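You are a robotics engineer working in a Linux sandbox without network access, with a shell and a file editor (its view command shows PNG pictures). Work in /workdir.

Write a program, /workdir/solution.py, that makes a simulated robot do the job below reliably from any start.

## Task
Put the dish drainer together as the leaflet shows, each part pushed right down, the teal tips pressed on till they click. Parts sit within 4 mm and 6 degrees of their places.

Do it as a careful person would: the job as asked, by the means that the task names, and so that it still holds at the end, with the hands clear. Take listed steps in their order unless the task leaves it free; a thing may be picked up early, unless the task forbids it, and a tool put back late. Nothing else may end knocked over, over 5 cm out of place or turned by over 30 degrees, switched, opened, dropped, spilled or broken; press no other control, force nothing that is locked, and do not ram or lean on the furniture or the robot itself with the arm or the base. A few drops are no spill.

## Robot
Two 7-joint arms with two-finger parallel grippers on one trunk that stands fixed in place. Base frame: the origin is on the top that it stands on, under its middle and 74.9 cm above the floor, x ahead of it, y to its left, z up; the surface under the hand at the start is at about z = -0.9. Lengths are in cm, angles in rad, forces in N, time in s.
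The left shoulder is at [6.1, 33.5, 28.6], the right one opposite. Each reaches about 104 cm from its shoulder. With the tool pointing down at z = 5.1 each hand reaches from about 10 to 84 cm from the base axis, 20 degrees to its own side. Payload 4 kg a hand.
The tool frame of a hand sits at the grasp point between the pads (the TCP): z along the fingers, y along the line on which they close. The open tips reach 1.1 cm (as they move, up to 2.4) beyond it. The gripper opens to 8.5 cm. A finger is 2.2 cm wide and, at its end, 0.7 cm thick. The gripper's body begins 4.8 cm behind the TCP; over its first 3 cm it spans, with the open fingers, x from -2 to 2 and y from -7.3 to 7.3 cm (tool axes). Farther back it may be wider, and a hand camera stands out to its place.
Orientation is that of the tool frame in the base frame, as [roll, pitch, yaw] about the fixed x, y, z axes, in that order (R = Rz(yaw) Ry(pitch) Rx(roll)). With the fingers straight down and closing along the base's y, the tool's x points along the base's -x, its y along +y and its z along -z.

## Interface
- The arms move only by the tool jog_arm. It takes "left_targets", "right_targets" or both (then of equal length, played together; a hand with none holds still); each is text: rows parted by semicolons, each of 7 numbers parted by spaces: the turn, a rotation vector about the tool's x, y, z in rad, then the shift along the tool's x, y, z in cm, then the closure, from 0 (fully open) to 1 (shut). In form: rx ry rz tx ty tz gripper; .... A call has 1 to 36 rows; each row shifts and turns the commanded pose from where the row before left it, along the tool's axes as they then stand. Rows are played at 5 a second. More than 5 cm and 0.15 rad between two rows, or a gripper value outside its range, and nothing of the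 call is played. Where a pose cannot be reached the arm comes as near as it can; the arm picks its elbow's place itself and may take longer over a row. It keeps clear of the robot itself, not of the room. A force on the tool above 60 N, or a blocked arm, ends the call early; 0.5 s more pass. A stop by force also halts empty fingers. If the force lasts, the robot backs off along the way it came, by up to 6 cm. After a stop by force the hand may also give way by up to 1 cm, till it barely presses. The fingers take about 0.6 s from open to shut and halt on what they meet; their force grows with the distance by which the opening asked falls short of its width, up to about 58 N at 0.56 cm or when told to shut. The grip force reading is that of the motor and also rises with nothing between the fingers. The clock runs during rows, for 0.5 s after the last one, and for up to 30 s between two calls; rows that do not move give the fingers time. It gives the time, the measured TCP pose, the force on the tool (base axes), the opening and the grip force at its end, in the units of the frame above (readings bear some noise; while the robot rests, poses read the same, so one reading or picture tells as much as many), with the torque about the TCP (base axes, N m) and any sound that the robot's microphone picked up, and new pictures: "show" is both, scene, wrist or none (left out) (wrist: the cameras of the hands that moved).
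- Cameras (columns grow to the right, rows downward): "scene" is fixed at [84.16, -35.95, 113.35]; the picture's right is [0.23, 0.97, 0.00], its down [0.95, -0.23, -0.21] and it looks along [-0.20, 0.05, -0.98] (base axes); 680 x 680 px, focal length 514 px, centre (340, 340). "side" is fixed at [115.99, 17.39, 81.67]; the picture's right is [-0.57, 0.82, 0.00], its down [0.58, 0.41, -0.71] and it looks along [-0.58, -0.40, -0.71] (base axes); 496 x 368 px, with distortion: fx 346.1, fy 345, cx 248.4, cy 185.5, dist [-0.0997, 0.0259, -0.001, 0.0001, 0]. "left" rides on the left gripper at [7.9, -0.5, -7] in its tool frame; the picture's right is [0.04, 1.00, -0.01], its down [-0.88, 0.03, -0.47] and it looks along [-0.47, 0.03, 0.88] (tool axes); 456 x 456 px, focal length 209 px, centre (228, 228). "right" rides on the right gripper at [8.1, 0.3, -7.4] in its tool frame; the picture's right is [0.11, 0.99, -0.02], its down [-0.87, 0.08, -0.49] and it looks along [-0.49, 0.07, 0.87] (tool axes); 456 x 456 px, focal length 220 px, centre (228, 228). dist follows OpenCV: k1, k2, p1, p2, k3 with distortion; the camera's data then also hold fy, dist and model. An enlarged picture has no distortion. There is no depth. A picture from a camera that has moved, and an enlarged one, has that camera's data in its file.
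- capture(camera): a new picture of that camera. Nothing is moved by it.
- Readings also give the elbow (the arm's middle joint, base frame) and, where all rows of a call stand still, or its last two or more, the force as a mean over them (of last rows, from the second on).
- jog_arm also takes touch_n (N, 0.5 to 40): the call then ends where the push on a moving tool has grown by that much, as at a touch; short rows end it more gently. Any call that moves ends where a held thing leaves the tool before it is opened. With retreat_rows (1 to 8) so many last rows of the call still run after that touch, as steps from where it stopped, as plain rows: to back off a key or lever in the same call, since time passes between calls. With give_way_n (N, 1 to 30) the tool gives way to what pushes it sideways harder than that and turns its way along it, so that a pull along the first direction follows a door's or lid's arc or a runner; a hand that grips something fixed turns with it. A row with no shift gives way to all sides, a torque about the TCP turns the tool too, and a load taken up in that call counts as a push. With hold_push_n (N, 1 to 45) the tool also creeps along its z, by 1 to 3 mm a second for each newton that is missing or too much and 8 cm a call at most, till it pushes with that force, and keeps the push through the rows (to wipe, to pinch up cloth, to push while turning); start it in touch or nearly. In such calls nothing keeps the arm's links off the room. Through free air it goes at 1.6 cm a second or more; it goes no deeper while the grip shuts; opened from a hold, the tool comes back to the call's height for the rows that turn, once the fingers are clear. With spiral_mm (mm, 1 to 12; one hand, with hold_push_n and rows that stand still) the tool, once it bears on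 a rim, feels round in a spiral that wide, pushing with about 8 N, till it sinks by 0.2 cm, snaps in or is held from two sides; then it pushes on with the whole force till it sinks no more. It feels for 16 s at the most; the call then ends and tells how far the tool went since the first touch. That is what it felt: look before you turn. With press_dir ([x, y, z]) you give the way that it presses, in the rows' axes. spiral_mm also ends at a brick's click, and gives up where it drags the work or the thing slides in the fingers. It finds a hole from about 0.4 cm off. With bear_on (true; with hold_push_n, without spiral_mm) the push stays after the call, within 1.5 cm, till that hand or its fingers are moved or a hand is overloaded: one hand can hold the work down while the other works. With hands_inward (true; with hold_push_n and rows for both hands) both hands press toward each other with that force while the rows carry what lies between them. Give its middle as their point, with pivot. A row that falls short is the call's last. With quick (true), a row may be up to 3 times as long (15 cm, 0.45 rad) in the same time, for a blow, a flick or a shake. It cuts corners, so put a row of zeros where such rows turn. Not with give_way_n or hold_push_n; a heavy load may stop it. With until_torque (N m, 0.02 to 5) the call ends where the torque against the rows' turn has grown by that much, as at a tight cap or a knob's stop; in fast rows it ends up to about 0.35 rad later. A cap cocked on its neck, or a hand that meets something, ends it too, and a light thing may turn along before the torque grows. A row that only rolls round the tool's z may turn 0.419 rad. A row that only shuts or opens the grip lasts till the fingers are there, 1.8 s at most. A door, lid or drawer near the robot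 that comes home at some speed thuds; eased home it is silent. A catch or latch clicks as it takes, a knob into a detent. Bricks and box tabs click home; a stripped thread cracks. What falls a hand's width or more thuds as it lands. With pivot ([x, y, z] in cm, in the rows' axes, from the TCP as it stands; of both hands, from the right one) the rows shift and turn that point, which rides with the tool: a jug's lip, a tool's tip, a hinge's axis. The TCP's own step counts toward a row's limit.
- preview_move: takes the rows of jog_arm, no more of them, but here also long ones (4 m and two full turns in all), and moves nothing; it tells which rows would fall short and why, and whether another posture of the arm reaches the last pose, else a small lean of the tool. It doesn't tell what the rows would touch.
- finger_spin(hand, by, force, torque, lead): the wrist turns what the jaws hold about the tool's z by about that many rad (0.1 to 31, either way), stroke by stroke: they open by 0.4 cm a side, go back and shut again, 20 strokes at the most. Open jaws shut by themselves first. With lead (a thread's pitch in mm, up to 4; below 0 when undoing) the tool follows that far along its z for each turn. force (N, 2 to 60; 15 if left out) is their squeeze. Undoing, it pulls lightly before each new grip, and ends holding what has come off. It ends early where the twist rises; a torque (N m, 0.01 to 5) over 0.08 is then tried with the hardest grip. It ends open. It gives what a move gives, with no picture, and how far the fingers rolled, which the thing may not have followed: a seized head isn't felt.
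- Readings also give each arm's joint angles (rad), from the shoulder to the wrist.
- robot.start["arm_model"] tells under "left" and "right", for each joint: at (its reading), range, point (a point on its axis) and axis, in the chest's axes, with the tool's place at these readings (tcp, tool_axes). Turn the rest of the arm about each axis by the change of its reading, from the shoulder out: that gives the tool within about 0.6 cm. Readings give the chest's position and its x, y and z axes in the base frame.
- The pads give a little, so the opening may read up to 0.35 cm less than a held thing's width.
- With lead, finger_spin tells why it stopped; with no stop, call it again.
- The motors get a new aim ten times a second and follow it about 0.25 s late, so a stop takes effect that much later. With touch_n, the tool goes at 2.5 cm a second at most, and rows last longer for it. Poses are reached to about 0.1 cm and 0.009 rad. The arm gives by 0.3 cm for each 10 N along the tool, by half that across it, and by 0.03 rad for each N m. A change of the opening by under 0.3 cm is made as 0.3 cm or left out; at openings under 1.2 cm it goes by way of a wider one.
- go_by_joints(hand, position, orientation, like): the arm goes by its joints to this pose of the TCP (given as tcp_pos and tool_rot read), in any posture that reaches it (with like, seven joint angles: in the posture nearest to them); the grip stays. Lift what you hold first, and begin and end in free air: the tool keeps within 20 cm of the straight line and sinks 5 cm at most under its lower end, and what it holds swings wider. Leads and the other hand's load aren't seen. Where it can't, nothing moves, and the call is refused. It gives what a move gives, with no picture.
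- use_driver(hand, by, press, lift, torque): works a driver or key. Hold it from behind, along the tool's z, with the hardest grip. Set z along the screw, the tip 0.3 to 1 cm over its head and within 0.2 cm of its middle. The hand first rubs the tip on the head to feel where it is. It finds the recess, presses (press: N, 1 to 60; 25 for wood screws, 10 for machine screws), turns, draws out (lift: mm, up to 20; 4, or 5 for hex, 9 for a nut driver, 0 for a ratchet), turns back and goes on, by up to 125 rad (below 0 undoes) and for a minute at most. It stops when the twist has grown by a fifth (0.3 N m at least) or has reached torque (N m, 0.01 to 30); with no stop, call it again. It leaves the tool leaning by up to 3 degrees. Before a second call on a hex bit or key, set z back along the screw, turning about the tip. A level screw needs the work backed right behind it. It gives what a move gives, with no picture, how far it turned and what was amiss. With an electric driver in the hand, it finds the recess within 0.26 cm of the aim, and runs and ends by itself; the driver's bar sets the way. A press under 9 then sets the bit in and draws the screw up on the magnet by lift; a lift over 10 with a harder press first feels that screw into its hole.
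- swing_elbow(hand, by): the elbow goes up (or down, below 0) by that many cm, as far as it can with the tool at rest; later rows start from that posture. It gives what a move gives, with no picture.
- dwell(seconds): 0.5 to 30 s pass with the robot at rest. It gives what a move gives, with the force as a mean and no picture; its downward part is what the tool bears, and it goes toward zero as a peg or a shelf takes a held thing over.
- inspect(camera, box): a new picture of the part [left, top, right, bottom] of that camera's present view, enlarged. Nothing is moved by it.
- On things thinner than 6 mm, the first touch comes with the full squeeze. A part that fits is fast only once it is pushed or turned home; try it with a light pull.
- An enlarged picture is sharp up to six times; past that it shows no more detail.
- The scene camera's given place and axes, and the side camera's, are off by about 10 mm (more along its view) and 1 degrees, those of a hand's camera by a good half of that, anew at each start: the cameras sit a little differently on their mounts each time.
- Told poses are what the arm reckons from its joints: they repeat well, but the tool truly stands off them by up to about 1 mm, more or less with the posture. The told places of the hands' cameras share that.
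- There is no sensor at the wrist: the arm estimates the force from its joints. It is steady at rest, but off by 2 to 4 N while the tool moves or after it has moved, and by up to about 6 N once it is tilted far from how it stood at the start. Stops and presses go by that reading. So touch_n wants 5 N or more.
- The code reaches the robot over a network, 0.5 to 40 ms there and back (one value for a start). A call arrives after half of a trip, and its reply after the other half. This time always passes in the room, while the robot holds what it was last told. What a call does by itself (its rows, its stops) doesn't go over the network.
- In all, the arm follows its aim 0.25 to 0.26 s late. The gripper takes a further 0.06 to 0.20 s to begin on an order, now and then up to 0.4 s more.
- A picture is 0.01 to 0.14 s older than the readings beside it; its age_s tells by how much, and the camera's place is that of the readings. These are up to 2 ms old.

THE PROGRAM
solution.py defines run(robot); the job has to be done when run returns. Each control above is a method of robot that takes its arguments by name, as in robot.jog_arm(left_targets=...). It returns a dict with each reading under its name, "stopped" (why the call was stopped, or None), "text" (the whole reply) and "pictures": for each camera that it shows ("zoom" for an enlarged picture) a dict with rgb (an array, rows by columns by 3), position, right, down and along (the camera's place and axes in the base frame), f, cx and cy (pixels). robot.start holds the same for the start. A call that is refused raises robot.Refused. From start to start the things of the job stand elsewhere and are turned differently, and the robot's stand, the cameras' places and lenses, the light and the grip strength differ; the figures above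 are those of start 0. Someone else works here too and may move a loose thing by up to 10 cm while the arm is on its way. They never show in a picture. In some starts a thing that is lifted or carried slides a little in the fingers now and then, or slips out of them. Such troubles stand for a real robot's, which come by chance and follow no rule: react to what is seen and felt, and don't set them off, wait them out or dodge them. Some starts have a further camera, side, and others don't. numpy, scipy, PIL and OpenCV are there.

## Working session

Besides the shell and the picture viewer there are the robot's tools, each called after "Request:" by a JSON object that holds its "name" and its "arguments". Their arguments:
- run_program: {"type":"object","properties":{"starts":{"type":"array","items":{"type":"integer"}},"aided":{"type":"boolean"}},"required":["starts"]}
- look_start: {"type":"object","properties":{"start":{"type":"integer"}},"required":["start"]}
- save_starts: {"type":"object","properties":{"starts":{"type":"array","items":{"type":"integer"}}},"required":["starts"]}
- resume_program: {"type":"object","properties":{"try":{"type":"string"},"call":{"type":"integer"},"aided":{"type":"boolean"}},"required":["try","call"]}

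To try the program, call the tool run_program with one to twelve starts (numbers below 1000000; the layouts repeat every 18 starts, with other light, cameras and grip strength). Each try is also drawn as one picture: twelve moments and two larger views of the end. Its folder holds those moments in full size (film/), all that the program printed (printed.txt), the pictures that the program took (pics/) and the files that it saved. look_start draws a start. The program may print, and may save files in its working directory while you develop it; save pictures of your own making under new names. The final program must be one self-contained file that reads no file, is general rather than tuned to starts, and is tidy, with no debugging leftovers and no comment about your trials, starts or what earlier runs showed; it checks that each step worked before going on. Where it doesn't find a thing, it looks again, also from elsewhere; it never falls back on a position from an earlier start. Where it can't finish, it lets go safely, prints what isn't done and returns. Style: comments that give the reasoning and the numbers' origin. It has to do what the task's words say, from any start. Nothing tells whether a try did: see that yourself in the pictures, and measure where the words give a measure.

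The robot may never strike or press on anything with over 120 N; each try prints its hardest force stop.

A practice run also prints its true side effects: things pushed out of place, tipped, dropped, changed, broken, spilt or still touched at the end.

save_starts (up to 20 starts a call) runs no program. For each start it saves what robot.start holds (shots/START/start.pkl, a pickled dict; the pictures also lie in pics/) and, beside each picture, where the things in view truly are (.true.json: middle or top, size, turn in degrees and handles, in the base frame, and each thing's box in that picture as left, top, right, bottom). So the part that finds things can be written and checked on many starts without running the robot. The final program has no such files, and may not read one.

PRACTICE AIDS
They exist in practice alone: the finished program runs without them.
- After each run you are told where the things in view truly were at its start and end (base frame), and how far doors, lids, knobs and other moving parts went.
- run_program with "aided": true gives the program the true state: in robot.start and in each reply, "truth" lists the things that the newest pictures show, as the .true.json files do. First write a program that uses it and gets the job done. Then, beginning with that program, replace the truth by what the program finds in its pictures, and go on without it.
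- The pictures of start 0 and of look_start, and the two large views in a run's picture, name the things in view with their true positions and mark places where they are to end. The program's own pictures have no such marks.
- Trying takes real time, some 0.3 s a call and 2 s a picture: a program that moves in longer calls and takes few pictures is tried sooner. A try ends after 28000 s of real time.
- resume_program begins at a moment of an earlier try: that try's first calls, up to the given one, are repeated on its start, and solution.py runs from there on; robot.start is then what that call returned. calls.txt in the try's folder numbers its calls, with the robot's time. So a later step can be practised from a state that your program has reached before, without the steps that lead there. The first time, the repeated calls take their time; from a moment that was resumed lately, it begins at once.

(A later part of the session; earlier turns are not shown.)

```bash
cd /workdir && wc -l src/*.py dev/*.py dev/*.sh && cat dev/build.sh && cat src/a_geometry.py src/b_models.py
```

```text
   198 src/a_geometry.py
   122 src/b_models.py
   135 src/c_views.py
   173 src/d_scene.py
    97 src/e_search.py
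   294 src/f_robot.py
   236 src/g_survey.py
   187 src/h_plan.py
   234 src/i_job.py
     7 dev/a.py
    25 dev/common.py
    78 dev/dims.py
    45 dev/dims2.py
     8 dev/ed.py
    33 dev/hooks.py
    12 dev/mont.py
    30 dev/off.py
    19 dev/sum.py
    18 dev/t1.py
    19 dev/t2.py
    20 dev/t3.py
    17 dev/t4.py
    17 dev/t5.py
    27 dev/t6.py
    30 dev/t_ik.py
    25 dev/x1.py
    18 dev/x2.py
    45 dev/x3.py
    39 dev/x4.py
    62 dev/xlib.py
     6 dev/build.sh
     2 dev/show.sh
  2278 total
#!/bin/bash
# build.sh [extra main]  -> solution.py with dev hooks ; build.sh final -> clean
cd /workdir
if [ "$1" = final ]; then cat src/[0a-z]_*.py | grep -v '^\s*D(' > solution.py
else cat src/[0a-z]_*.py $1 dev/hooks.py > solution.py; fi
python3 -c "import ast;ast.parse(open('solution.py').read())"
import collections
import functools
import itertools

import cv2
import numpy as np
from scipy import ndimage
from scipy.spatial.transform import Rotation

# --------------------------------------------------------------------------
# Geometry. Lengths are in cm, angles in rad; a pose is a 4 x 4 matrix.
# --------------------------------------------------------------------------

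UP = np.array([0.0, 0.0, 1.0])


def pose(place=(0, 0, 0), turn=(0, 0, 0)):
    """A pose from a place and a rotation vector or matrix."""
    out = np.eye(4)
    turn = np.asarray(turn, float)
    out[:3, :3] = turn if turn.ndim == 2 else cv2.Rodrigues(turn)[0]
    out[:3, 3] = place
    return out


def turned(x=0.0, y=0.0, z=0.0):
    return pose(turn=(x, y, z))


def raised(frame, by):
    return pose((0, 0, by)) @ frame


def inverse(frame):
    return pose(-frame[:3, :3].T @ frame[:3, 3], frame[:3, :3].T)


def apply(frame, points):
    return np.asarray(points, float) @ frame[:3, :3].T + frame[:3, 3]


def turn_of(frame):
    return Rotation.from_matrix(frame[:3, :3]).as_rotvec()


def yaw_of(frame):
    return np.arctan2(frame[1, 0], frame[0, 0])


def tilt_of(frame):
    return np.arccos(np.clip(frame[2, 2], -1, 1))


def wrap(angle):
    return (angle + np.pi) % (2 * np.pi) - np.pi


def length(vectors):
    return np.linalg.norm(vectors, axis=-1)


def unit(vectors):
    return vectors / np.maximum(length(vectors), 1e-9)[..., None]


# How a solid looks. A HOLE is only a dark disc in the solid listed before it;
# a ROUGH solid hides and obstructs, but its edges are too inexact to be fitted.
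LIGHT, WOOD, TEAL, BLACK, HOLE, ROUGH = range(6)
TYPICAL_RGB = np.array([(200, 195, 190), (170, 115, 70), (35, 95, 85), (40, 40, 40), (20, 20, 20), (40, 40, 40)])


def box(low, high, look):
    low, high = np.array(low, float), np.array(high, float)
    return (low + high) / 2, np.eye(3), abs(high - low) / 2, False, look


def rod(start, end, radius, look, half_width=None):
    """A cylinder between two points; with half_width, a bar that wide in x."""
    start, end = np.array(start, float), np.array(end, float)
    z = unit(end - start)
    y = unit(np.cross(z, [1, 0, 0] if abs(z[0]) < 0.9 else [0, 1, 0]))
    half = np.array([half_width or radius, radius, length(end - start) / 2])
    return (start + end) / 2, np.array([np.cross(y, z), y, z]).T, half, half_width is None, look


class Shape:
    """A union of boxes and cylinders."""

    def __init__(self, centre, axes, half, is_round, look):
        self.centre, self.axes, self.half = centre, axes, half
        self.is_round, self.look = is_round, look

    @classmethod
    def of(cls, solids):
        return cls(*(np.array(column) for column in zip(*solids)))

    @classmethod
    def joined(cls, shapes):
        return cls(*(np.concatenate([getattr(s, name) for s in shapes])
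                     for name in ("centre", "axes", "half", "is_round", "look")))

    def __len__(self):
        return len(self.look)

    def at(self, frame, scale=1.0):
        return Shape(apply(frame, self.centre * scale), frame[:3, :3] @ self.axes,
                     self.half * scale, self.is_round, self.look)

    def distance(self, points):
        """Signed distance of each point from the shape."""
        local = (points[None] - self.centre[:, None]) @ self.axes
        over = abs(local) - self.half[:, None]
        r = self.is_round
        over[r, :, 0] = np.hypot(local[r, :, 0], local[r, :, 1]) - self.half[r, :1]
        over[r, :, 1] = -np.inf
        return (length(np.maximum(over, 0)) + np.minimum(over.max(-1), 0)).min(0)

    def corners(self):
        signs = np.array(list(itertools.product((-1, 1), repeat=3)))
        return (self.centre[:, None] + (signs * self.half[:, None]) @ self.axes.transpose(0, 2, 1)).reshape(-1, 3)

    def cast(self, eye, rays):
        """For unit rays from one eye: the first solid met (or -1) and how far off."""
        offset = self.centre - eye
        near = (offset ** 2).sum(1)[:, None] - (offset @ rays.T) ** 2 < (self.half ** 2).sum(1)[:, None]
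        solid, ray = np.nonzero(near & (self.look != HOLE)[:, None])
        start = -np.einsum("ni,nij->nj", offset, self.axes)[solid]
        way = np.einsum("ni,nij->nj", rays[ray], self.axes[solid]) + 1e-12
        half, r = self.half[solid], self.is_round[solid]
        enter = (-np.sign(way) * half - start) / way
        leave = (np.sign(way) * half - start) / way
        a = (way[r, :2] ** 2).sum(1)
        b = (way[r, :2] * start[r, :2]).sum(1)
        square = b * b - a * ((start[r, :2] ** 2).sum(1) - half[r, 0] ** 2)
        root = np.sign(square) * np.sqrt(abs(square))  # a miss gives an empty span
        enter[r, :2], leave[r, :2] = ((-b - root) / a)[:, None], ((-b + root) / a)[:, None]
        enter, leave = enter.max(1), leave.min(1)
        hit = (enter < leave) & (enter > 0.5)  # a camera does not see its own housing
        depth = np.full((len(self), len(rays)), np.inf)
        depth[solid[hit], ray[hit]] = enter[hit]
        return np.where(np.isfinite(depth.min(0)), depth.argmin(0), -1), depth.min(0)

    def outline(self, eye, step):
        """Points on the edges that face the eye, about step apart.

        Returns for each: solid, place, tangent, the way off its face, and that face's normal.
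        """
        rows = []
        for i, (centre, axes, half) in enumerate(zip(self.centre, self.axes, self.half)):
            edges = _rod_edges if self.is_round[i] else _box_edges
            for edge in edges((eye - centre) @ axes, half, step, self.look[i] == HOLE):
                place, *ways = (np.broadcast_to(v, edge[0].shape) @ axes.T for v in edge)
                rows.append((np.full(len(place), i), place + centre, *ways))
        return [np.concatenate(column) for column in zip(*rows)]

    def skin(self, step):
        """Balls (x, y, z, radius), about step apart, that stand for the shape's surface."""
        balls = []
        for i in np.nonzero(self.look != HOLE)[0]:
            half = self.half[i]
            radius = half[0] if self.is_round[i] else min(half.min(), step / 2)
            inner = np.maximum(half - radius, 0)
            grid = np.array(list(itertools.product(
                *(np.linspace(-h, h, 1 + int(np.ceil(2 * h / step))) for h in inner))))
            grid = grid[(abs(grid) >= inner - 1e-9).any(1)]
            balls.append(np.c_[grid @ self.axes[i].T + self.centre[i], np.full(len(grid), radius)])
        return np.concatenate(balls)


def _spread(half, step):
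    count = max(1, int(2 * half / step))
    return ((np.arange(count) + 0.5) / count * 2 - 1)[:, None] * half


def _box_edges(eye, half, step, _):
    axis = np.eye(3)
    for k, s, t in itertools.product(range(3), (-1, 1), (-1, 1)):
        first, second = s * axis[(k + 1) % 3], t * axis[(k + 2) % 3]
        for face, other in ((first, second), (second, first)):
            if eye @ face > half @ abs(face):
                yield (first + second) * half + _spread(half[k], step) * axis[k], axis[k], other, face


def _rod_edges(eye, half, step, rim_only):
    radius, count = half[0], max(8, int(2 * np.pi * half[0] / step))
    angle = np.arange(count) * 2 * np.pi / count
    radial = np.c_[np.cos(angle), np.sin(angle), np.zeros(count)]
    for cap in (UP, -UP):
        if eye @ cap > half[2]:
            yield radial * radius + cap * half[2], np.cross(UP, radial), radial, cap
        elif not rim_only:
            front = radial[radial @ eye > radius]
            yield front * radius + cap * half[2], np.cross(UP, front), cap, front
    if length(eye[:2]) > radius and not rim_only:
        for side in (-1, 1):
            a = np.arctan2(eye[1], eye[0]) + side * np.arccos(radius / length(eye[:2]))
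            out = np.array([np.cos(a), np.sin(a), 0])
            yield out * radius + _spread(half[2], step) * UP, UP, out, out


# --------------------------------------------------------------------------
# The kit and the hand. The measures were taken from enlarged pictures and are
# given for a base 30 cm long; the whole kit shares one scale, found at run time.
# Each thing's origin is in the middle of its foot, with z up.
# --------------------------------------------------------------------------

FLOOR = 1.4                                         # the base's inner floor, which all parts stand on
HOOP_XS = [-12.8 + 2.8 * i for i in range(6)]       # its six pairs of hoop sockets
HOOP_Y, HOOP_SPAN, WIRE = 3.0, 4.0, 0.4             # their middle line, half span and the wire's radius
PEG_XS, PEG_Y = [-12.0 + 5.5 * i for i in range(4)], -6.6
SEAT_X, SEAT_Y = 10.0, 3.0                          # the frame that takes the holder
HOLDER_FLOOR, PEG_SHOULDER, TRAY_FLOOR = 0.3, 8.5, 0.5
HEIGHT = {"low hoop": 6.9, "tall hoop": 10.4, "holder": 8.5, "divider": 10.55, "peg": 9.35, "tip": 1.8}


def _socket(x, y, foot, top, bore, outer, look):
    """A sleeve; its dark bore begins under a chamfer 1.2 mm deep."""
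    return [rod((x, y, foot), (x, y, top), outer, look), rod((x, y, foot), (x, y, top - 0.12), bore, HOLE)]


def _walls(x, y, half_x, half_y, thick, foot, top, look):
    return [wall for s in (-1, 1) for wall in (
        box((x - half_x, y + s * half_y, foot), (x + half_x, y + s * (half_y - thick), top), look),
        box((x + s * half_x, y - half_y + thick, foot), (x + s * (half_x - thick), y + half_y - thick, top), look))]


def _base():
    solids = [box((-15, -10, 0), (15, 10, FLOOR), LIGHT)]
    solids += _walls(0, 0, 14.97, 9.97, 0.4, FLOOR, 1.87, LIGHT)
    solids += _walls(SEAT_X, SEAT_Y, 3.15, 4.85, 0.28, FLOOR, 2.56, LIGHT)
    for x, side in itertools.product(HOOP_XS, (-1, 1)):
        solids += _socket(x, HOOP_Y + side * HOOP_SPAN, FLOOR, 3.0, 0.42, 0.8, LIGHT)
    for x in PEG_XS:
        solids += _socket(x, PEG_Y, FLOOR, 3.2, 0.62, 1.0, LIGHT)
    return solids


def _tray():
    return [box((-10.4, -11.2, 0), (10.4, 11.2, TRAY_FLOOR), WOOD), *_walls(0, 0, 10.6, 11.37, 0.47, 0, 1.42, WOOD)]


def _hoop_tray():
    return _tray() + [solid for x in (-6.22, 0, 6.22) for y in (-9.32, -1.32, 1.32, 9.32)
                      for solid in _socket(x, y, TRAY_FLOOR, 2.2, 0.4, 0.8, WOOD)]


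def _peg_tray():
    stand = _walls(5.53, -7.0, 3.05, 0.67, 0.42, TRAY_FLOOR, 2.35, WOOD)
    return _tray() + stand + [solid for y in (-7.5, -2.5, 2.5, 7.5)
                              for solid in _socket(-7.03, y, TRAY_FLOOR, 2.15, 0.62, 1.02, WOOD)]


def _hoop(height, look):
    bend, angle = 1.6, np.linspace(0, np.pi / 2, 5)
    corner = np.c_[HOOP_SPAN - bend + bend * np.cos(angle), 0 * angle, height - WIRE - bend + bend * np.sin(angle)]
    line = np.r_[[[HOOP_SPAN, 0, 0]], corner, corner[::-1] * [-1, 1, 1], [[-HOOP_SPAN, 0, 0]]]
    return [rod(start, end, WIRE, look) for start, end in zip(line, line[1:])]


def _holder():
    ribs = [box((s * 2.52, t * 0.26, HOLDER_FLOOR), (s * 2.12, t * 0.53, 7.83), TEAL)
            for s in (-1, 1) for t in (-1, 1)]
    return (_walls(0, 0, 2.8, 4.5, 0.28, 0, HEIGHT["holder"], TEAL) + ribs
            + [box((-2.52, -4.22, 0), (2.52, 4.22, HOLDER_FLOOR), TEAL)])


SHAPES = {kind: Shape.of(solids) for kind, solids in {
    "base": _base(),
    "hoop tray": _hoop_tray(),
    "peg tray": _peg_tray(),
    "low hoop": _hoop(HEIGHT["low hoop"], TEAL),
    "tall hoop": _hoop(HEIGHT["tall hoop"], BLACK),
    "holder": _holder(),
    "divider": [box((-2.45, -0.2, 0), (2.45, 0.2, 8.2), BLACK),
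                box((-1.37, -0.2, 8.2), (1.37, 0.2, HEIGHT["divider"]), BLACK)],
    "peg": [rod((0, 0, 0), (0, 0, PEG_SHOULDER), 0.6, BLACK),
            rod((0, 0, PEG_SHOULDER), (0, 0, HEIGHT["peg"]), 0.39, BLACK)],
    "tip": [rod((0, 0, 0), (0, 0, 1.4), 0.85, TEAL), rod((0, 0, 1.4), (0, 0, HEIGHT["tip"]), 0.5, TEAL)],
    # The wide open finger tips in the tool frame: black rubber on a grey plate.
    "pads": [box((-1.1, s * inner, -2.64), (1.1, s * outer, 1.11), look)
             for s in (-1, 1) for inner, outer, look in ((4.265, 4.465, BLACK), (4.465, 5.0, LIGHT))],
}.items()}


def finger_reach(opening):
    """How far the finger tips stand beyond the TCP: they swing on links 5.75 cm long."""
    return np.sqrt(5.75 ** 2 - (opening / 2 - 0.57) ** 2) - 3.3


def hand_shape(opening, camera):
    """Gripper, cameras and wrist in the tool frame; camera is the hand camera's pose in it."""
    pad, tip = opening / 2, finger_reach(opening)
    swing = np.arcsin(3.7 / 5.75) - np.arcsin((pad - 0.57) / 5.75)
    knuckle = np.array([0, pad + 0.75, tip - 4.45])
    outer = knuckle + [0, 1.8, -0.65]
    crank = apply(pose((0, 3.06, -8.35), (swing, 0, 0)), [0, 3.15, -0.41])
    solids = []
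    for s in (np.array([1, 1, 1]), np.array([1, -1, 1])):
        solids += [box(s * [-1.1, pad, tip - 3.75], s * [1.1, pad + 0.8, tip], ROUGH),
                   box(s * [-0.8, pad + 0.5, tip - 4.4], s * [0.8, pad + 1.45, tip - 0.6], ROUGH),
                   rod(s * [0, 1.32, -7.75], s * (knuckle + [0, 0, 0.5]), 0.65, ROUGH, 1.95),
                   rod(s * knuckle, s * (outer + [0, 0.5, -0.2]), 0.65, ROUGH, 1.5),
                   rod(s * outer, s * (crank + 0.12 * (crank - outer)), 0.65, ROUGH, 1.6)]
    housing = apply(camera, [[0, 0, -0.2], [0, 0, -3.2]])
    return Shape.of(solids + [
        box((-1.6, -2.8, -8.5), (1.6, 2.8, -4.8), ROUGH),           # palm
        rod((0, 0, -8.3), (0, 0, -31), 3.9, ROUGH),                 # body and wrist
        rod(*housing, 1.6, ROUGH, 1.6),
        rod(housing[1], (3, 0, -11), 0.8, ROUGH),                   # the camera's bracket
        box((3, -4.8, -15.8), (8.2, 4.8, -12), ROUGH),              # sensor head above it
        box((-5.7, -2.5, -10.5), (-3, 2.5, -6.4), ROUGH)])          # box on the far side


class Thing:
    """A part of the kit, the base or a tray, where it is believed to be."""

    def __init__(self, kind, frame):
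        self.kind, self.frame = kind, frame
        self.hand = None    # while a hand holds it, frame is relative to that hand's tool
        self.place = None   # the Place it sits in, once it is fitted
```

```bash
cd /workdir && cat src/c_views.py src/d_scene.py
```

```text
# --------------------------------------------------------------------------
# Pictures, and fitting a shape to the edges in them.
# --------------------------------------------------------------------------

class View:
    """A picture with its camera.

    mounts maps each camera to the correction of its told pose. All views share it, so a
    better calibration also improves the pictures taken before.
    """

    def __init__(self, picture, camera, mounts, tools, robot):
        self.rgb = cv2.GaussianBlur(np.asarray(picture["rgb"], np.float32), (0, 0), 0.8)
        axes = np.array([picture["right"], picture["down"], picture["along"]], float).T
        self.told = pose(picture["position"], Rotation.from_matrix(axes).as_matrix())
        self.f, self.middle = picture["f"], np.array([picture["cx"], picture["cy"]], float)
        self.camera, self.mounts = camera, mounts
        self.tools, self.robot = tools, robot   # the tools' poses and the robot's shape at that time
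        self.station = None     # pictures taken from one spot share it, and a small shift of their own
        self.shift = np.eye(4)

    @property
    def frame(self):
        return self.told @ self.mounts[self.camera] @ self.shift

    @property
    def eye(self):
        return self.frame[:3, 3]

    def project(self, points):
        """Array coordinates (column, row) of points; a pixel's middle is at +0.5."""
        local = apply(inverse(self.frame), points)
        return local[..., :2] / np.maximum(local[..., 2:], 1e-3) * self.f + self.middle - 0.5

    def rays(self, pixels):
        flat = (pixels + 0.5 - self.middle) / self.f
        return unit(np.c_[flat, np.ones(len(flat))] @ self.frame[:3, :3].T)

    def pixel_at(self, points):
        """What a pixel spans at these points, in cm."""
        return np.median(length(points - self.eye)) / self.f

    def holds(self, pixels, margin=0):
        return ((pixels >= margin) & (pixels <= np.array(self.rgb.shape[1::-1]) - 1 - margin)).all(-1)

    def sample(self, pixels):
        """The colours at a 2-D array of pixels."""
        return cv2.remap(self.rgb, pixels.astype(np.float32), None, cv2.INTER_LINEAR, borderMode=cv2.BORDER_REPLICATE)

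    def log_rgb(self):
        """Log colours, in which shade is only an offset; NaN where the robot is in the way."""
        rows, columns = self.rgb.shape[:2]
        grid = (np.indices((60, 60)).reshape(2, -1).T[:, ::-1] + 0.5) * [columns / 60, rows / 60]
        hidden = (self.robot.cast(self.eye, self.rays(grid))[0] >= 0).reshape(60, 60)
        hidden = cv2.resize(ndimage.binary_dilation(hidden).astype(np.uint8), (columns, rows))
        return np.where(hidden[..., None], np.float32("nan"), np.log(self.rgb + 10))


def _edge_mixes():
    """For each pair of looks, the mix of colours in which they differ most, and which way."""
    change = np.log(TYPICAL_RGB[None] / TYPICAL_RGB[:, None]) - [0, 1e-3, 0]
    mix = np.eye(3)[abs(change).argmax(-1)]
    # Teal in shade is darker than black in the light, so these two are told apart by hue.
    mix[TEAL, BLACK] = mix[BLACK, TEAL] = (-1, 1, 0)
    return mix, np.sign((mix * change).sum(-1))


EDGE_MIX, EDGE_SIGN = _edge_mixes()


class Edges:
    """The edges of a placed shape that should show from an eye, and where a view does show them."""

    def __init__(self, shape, others, eye, step, view=None):
        solid, place, tangent, off_face, normal = shape.outline(eye, step)
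        keep = (shape.look[solid] != ROUGH) & (view.holds(view.project(place), 5) if view else True)
        solid, place, tangent, off_face, normal = (a[keep] for a in (solid, place, tangent, off_face, normal))
        out = unit(np.cross(tangent, place - eye))
        out *= np.sign((out * off_face).sum(1))[:, None]

        # A ray just inside an edge tells whether it is in sight, one just outside what lies behind it.
        scene = Shape.joined([shape, *others])
        inner, _ = scene.cast(eye, unit(place - 0.03 * out - eye))
        past = unit(place + 0.06 * out - eye)
        outer, depth = scene.cast(eye, past)
        look, behind = shape.look[solid], np.where(outer < 0, LIGHT, scene.look[outer])
        seen = inner == solid - (look == HOLE)
        drop = place[:, 2] - (eye[2] + np.minimum(depth, 1e4) * past[:, 2])
        free = (depth > length(place - eye) - 0.1) & (behind != ROUGH)
        # Within one colour only the rim of an upward face shows, as the light comes from above.
        rim = (look == behind) & (normal[:, 2] > 0.99) & (drop > 0.02) & (look != BLACK)
        keep = seen & ((look == HOLE) | rim | (free & (look != behind) & (look != LIGHT)))

        self.mix, self.sign = EDGE_MIX[look[keep], behind[keep]], EDGE_SIGN[look[keep], behind[keep]]
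        self.place, self.tangent, self.out = place[keep], tangent[keep], out[keep]
        self.faint = np.where(rim[keep], 0.04, 0.10)[:, None]   # the contrast that counts as half clear
        self.view, self.solid = view, solid[keep]

    def __len__(self):
        return len(self.place)

    def slope(self, frame):
        """How far each edge moves outward per unit shift along, and turn about, a frame's axes."""
        return np.c_[self.out @ frame[:3, :3], np.cross(self.place - frame[:3, 3], self.out) @ frame[:3, :3]]

    def scan(self, reach):
        """Contrast across each edge, out to reach cm either way. Returns offsets and contrasts."""
        view = self.view
        at = view.project(self.place)
        along = unit(view.project(self.place + 0.01 * self.tangent) - at)
        across = (view.project(self.place + 0.01 * self.out) - at) / 0.01
        across -= (across * along).sum(1)[:, None] * along
        pitch = 0.7 / np.median(length(across))  # cm for 0.7 px
        count = int(reach / pitch) + 4
        offsets = np.arange(-count, count + 1) * pitch
        line = at[:, None] + offsets[:, None] * across[:, None]
        profile = sum(view.sample(line + k * along[:, None]) for k in (-2, 0, 2)) / 3
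        profile = np.einsum("npc,nc->np", profile, self.mix)
        rise = (profile[:, 4:] - profile[:, :-4]) * self.sign[:, None]
        # Contrast relative to the brightness nearby, so that shade and sun count alike.
        level = ndimage.maximum_filter1d(abs(profile), 15, axis=1)[:, 2:-2] + 15
        return offsets[2:-2], rise / level * view.holds(line[:, 2:-2], 2)

    def measure(self, reach):
        """How far out each edge truly lies (cm), and how clear it is (0 to 1)."""
        offsets, contrast = self.scan(reach)
        left, here, right = contrast[:, :-2], contrast[:, 1:-1], contrast[:, 2:]
        clear = np.where((here > left) & (here >= right) & (here > self.faint / 2), here / (abs(here) + self.faint), 0)
        best = (clear * np.exp(-(offsets[1:-1] / max(reach, offsets[-2])) ** 2)).argmax(1)
        left, here, right, clear = (a[np.arange(len(best)), best] for a in (left, here, right, clear))
        between = 0.5 * (right - left) / np.maximum(2 * here - left - right, 1e-6)
        return offsets[1 + best] + np.clip(between, -1, 1) * (offsets[1] - offsets[0]), clear


# --------------------------------------------------------------------------
# What is believed about the table, and how pictures correct it.
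# --------------------------------------------------------------------------

FROM_GUESS = [0.6, 0.5, 0.4, 0.3, 0.2, 0.1]     # edge search ranges, round by round
FROM_NEAR = [0.3, 0.2, 0.12, 0.08]


def leeway(across, up, tilt, yaw, about=None):
    """How far a pose may be off: six deviations, in a frame given relative to the thing."""
    return np.array([across, across, up, tilt, tilt, yaw]), np.eye(4) if about is None else about


class Scene:
    def __init__(self):
        self.things = []
        self.scale = 1.0
        self.mounts = {camera: np.eye(4) for camera in ("left", "right")}
        self.brackets = {}  # each hand camera's told pose in its tool frame

    def all(self, *kinds):
        return [thing for thing in self.things if thing.kind in kinds]

    @property
    def base(self):
        return self.all("base")[0]

    @property
    def table(self):
        return self.base.frame[2, 3]

    def put(self, thing, frame, staying=()):
        """Give a thing a new pose; the base takes its fitted parts along."""
        for part in self.things:
            if part.place and thing in self.all("base") and part not in staying:
                part.frame = frame @ inverse(thing.frame) @ part.frame
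        thing.frame = frame

    def balls(self, things, step):
        return np.concatenate([np.zeros((0, 4))] + [self.shape(thing).skin(step) for thing in things])

    def overlap(self, thing):
        """The share of a thing that would lie within other things."""
        others = Shape.joined([self.shape(t) for t in self.things if t is not thing and not t.hand])
        balls = self.balls([thing], 1.0)
        return np.mean(others.distance(balls[:, :3]) < 0.3 * balls[:, 3])

    def hand(self, side, opening):
        return hand_shape(opening, self.brackets[side] @ self.mounts[side])

    @staticmethod
    def frame_in(thing, view):
        return view.tools[thing.hand] @ thing.frame if thing.hand else thing.frame

    def shape(self, thing, frame=None):
        scale = 1.0 if thing.kind == "pads" else self.scale
        return SHAPES[thing.kind].at(thing.frame if frame is None else frame, scale)

    def edges(self, thing, view):
        shapes = [self.shape(t, self.frame_in(t, view)) for t in [thing] + [t for t in self.things if t is not thing]]
        step = max(5 * view.pixel_at(shapes[0].centre), 0.15)
        return Edges(shapes[0], shapes[1:] + [view.robot] * (thing.kind != "pads"), view.eye, step, view)

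    def fit(self, free, views, reaches, sway=0.0, mount=None, scale=False, hunt=()):
        """Move things until their edges lie on those in the views (robust least squares).

        free maps each thing to its leeway, or to None if it only serves as a reference.
        reaches are the distances, round by round, out to which edges are sought.
        sway lets each camera station but the first shift by about that much: the arms'
        own reckoning is off by a millimetre. mount is (camera, deviations), to calibrate it.
        The things in hunt are first tried all over their leeway.
        Returns for each thing the share of its edges that were found, and their number.
        """
        deviations = {thing: spec[0] for thing, spec in free.items() if spec}
        if sway:
            deviations.update({view.station: np.repeat([sway, sway / 100], 3) for view in views
                               if mount or view.station != views[0].station})
        if mount:
            deviations["mount"] = mount[1]
        if scale:
            deviations["scale"] = np.full(6, 0.03)
        column = {key: slice(6 * i, 6 * i + 6) for i, key in enumerate(deviations)}
        prior = np.concatenate([[], *deviations.values()]) ** -2.0
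        total = np.zeros(len(prior))
        # A camera's corrections count from its told pose, a thing's from where it was believed to be.
        so_far = {view.station: view.shift for view in views} | ({"mount": self.mounts[mount[0]]} if mount else {})
        for key in so_far.keys() & column.keys():
            total[column[key]] = np.r_[so_far[key][:3, 3], turn_of(so_far[key])]

        def advance(key, step):
            total[column[key]] += step
            move = pose(*step.reshape(2, 3))
            if key == "scale":
                self.scale *= 1 + step[0]
            elif key == "mount":
                self.mounts[mount[0]] = self.mounts[mount[0]] @ move
            elif key in free:
                self.put(key, key.frame @ free[key][1] @ move @ inverse(free[key][1]), free)
            for view in views:
                if view.station == key:
                    view.shift = view.shift @ move

        for thing in hunt:
            advance(thing, self.best_step(thing, free[thing], views))
        for reach in reaches:
            matrix, vector = np.diag(prior), -prior * total
            for view, (thing, spec) in itertools.product(views, free.items()):
                edges = self.edges(thing, view)
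                if len(edges) < 6:
                    continue
                miss, clear = edges.measure(reach)
                # Neighbouring points err alike, so a picture counts as 40 points at most.
                weight = (clear / (1 + (miss / (0.3 * reach + 0.5 * view.pixel_at(edges.place))) ** 2)
                          / (0.01 + 0.1 * reach) ** 2 / max(1, len(edges) / 40))
                slope = np.zeros((len(edges), len(prior)))
                frame = self.frame_in(thing, view)
                if spec:
                    slope[:, column[thing]] = edges.slope(frame @ spec[1])
                if view.station in column:
                    slope[:, column[view.station]] = -edges.slope(view.frame)
                if mount and view.camera == mount[0]:
                    slope[:, column["mount"]] = -edges.slope(view.frame)
                if scale and spec:
                    slope[:, column["scale"].start] = ((edges.place - frame[:3, 3]) * edges.out).sum(1)
                matrix += slope.T @ (slope * weight[:, None])
                vector += slope.T @ (miss * weight)
            steps = np.linalg.solve(matrix, vector)
            for key, part in column.items():
                advance(key, steps[part])
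        return {thing: self.match(thing, views) for thing in free}

    def best_step(self, thing, spec, views, reach=2.0, cell=0.04):
        """The shift and turn within a leeway that puts most of a thing's edges on clear ones.

        Glints and shadows add false edges, on which a plain fit can catch. So many steps are
        drawn at random, and the best of them are scattered afresh ever more narrowly.
        """
        grid = np.arange(-reach, reach, cell)
        slopes, clears = [np.zeros((1, 6))], [np.zeros((1, len(grid)))]
        for view in views:
            edges = self.edges(thing, view)
            if len(edges):
                offsets, contrast = edges.scan(reach + 0.1)
                contrast = np.maximum(contrast[:, np.searchsorted(offsets, grid - (offsets[1] - offsets[0]) / 2)], 0)
                slopes.append(edges.slope(self.frame_in(thing, view) @ spec[1]))
                clears.append(contrast ** 2 / (contrast ** 2 + edges.faint ** 2))
        every = 1 + sum(map(len, slopes)) // 400
        slope, clear = np.concatenate(slopes)[::every], np.concatenate(clears)[::every]
        random, steps = np.random.default_rng(0), np.zeros((50, 6))
        for scatter, blur in ((1, 0.15), (0.35, 0.1), (0.15, 0.06)):
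            steps = np.r_[steps, steps.repeat(40, 0) + random.normal(0, scatter, (2000, 6)) * spec[0]]
            table = ndimage.gaussian_filter1d(ndimage.maximum_filter1d(clear, 3), blur / cell)
            cells = np.clip(np.round((steps @ slope.T + reach) / cell).astype(int), 0, len(grid) - 1)
            score = table[np.arange(len(slope)), cells].mean(1) - 0.005 * ((steps / spec[0]) ** 2).sum(1)
            steps = steps[np.argsort(-score)[:50]]
        return steps[0]

    def locate(self, thing, spec, views):
        """Hunt for one thing and fit it. Returns the share of its edges found, and their number."""
        return self.fit({thing: spec}, views, FROM_NEAR, hunt=[thing])[thing]

    def match(self, thing, views):
        """The share of a thing's edges that the views show within a millimetre, and their number."""
        found = [np.zeros(0)]
        for view in views:
            edges = self.edges(thing, view)
            if len(edges):
                miss, clear = edges.measure(0.2)
                found.append((clear > 0.4) & (abs(miss) < max(0.1, 0.8 * view.pixel_at(edges.place))))
        found = np.concatenate(found)
        return found.sum() / max(len(found), 1), len(found)
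```

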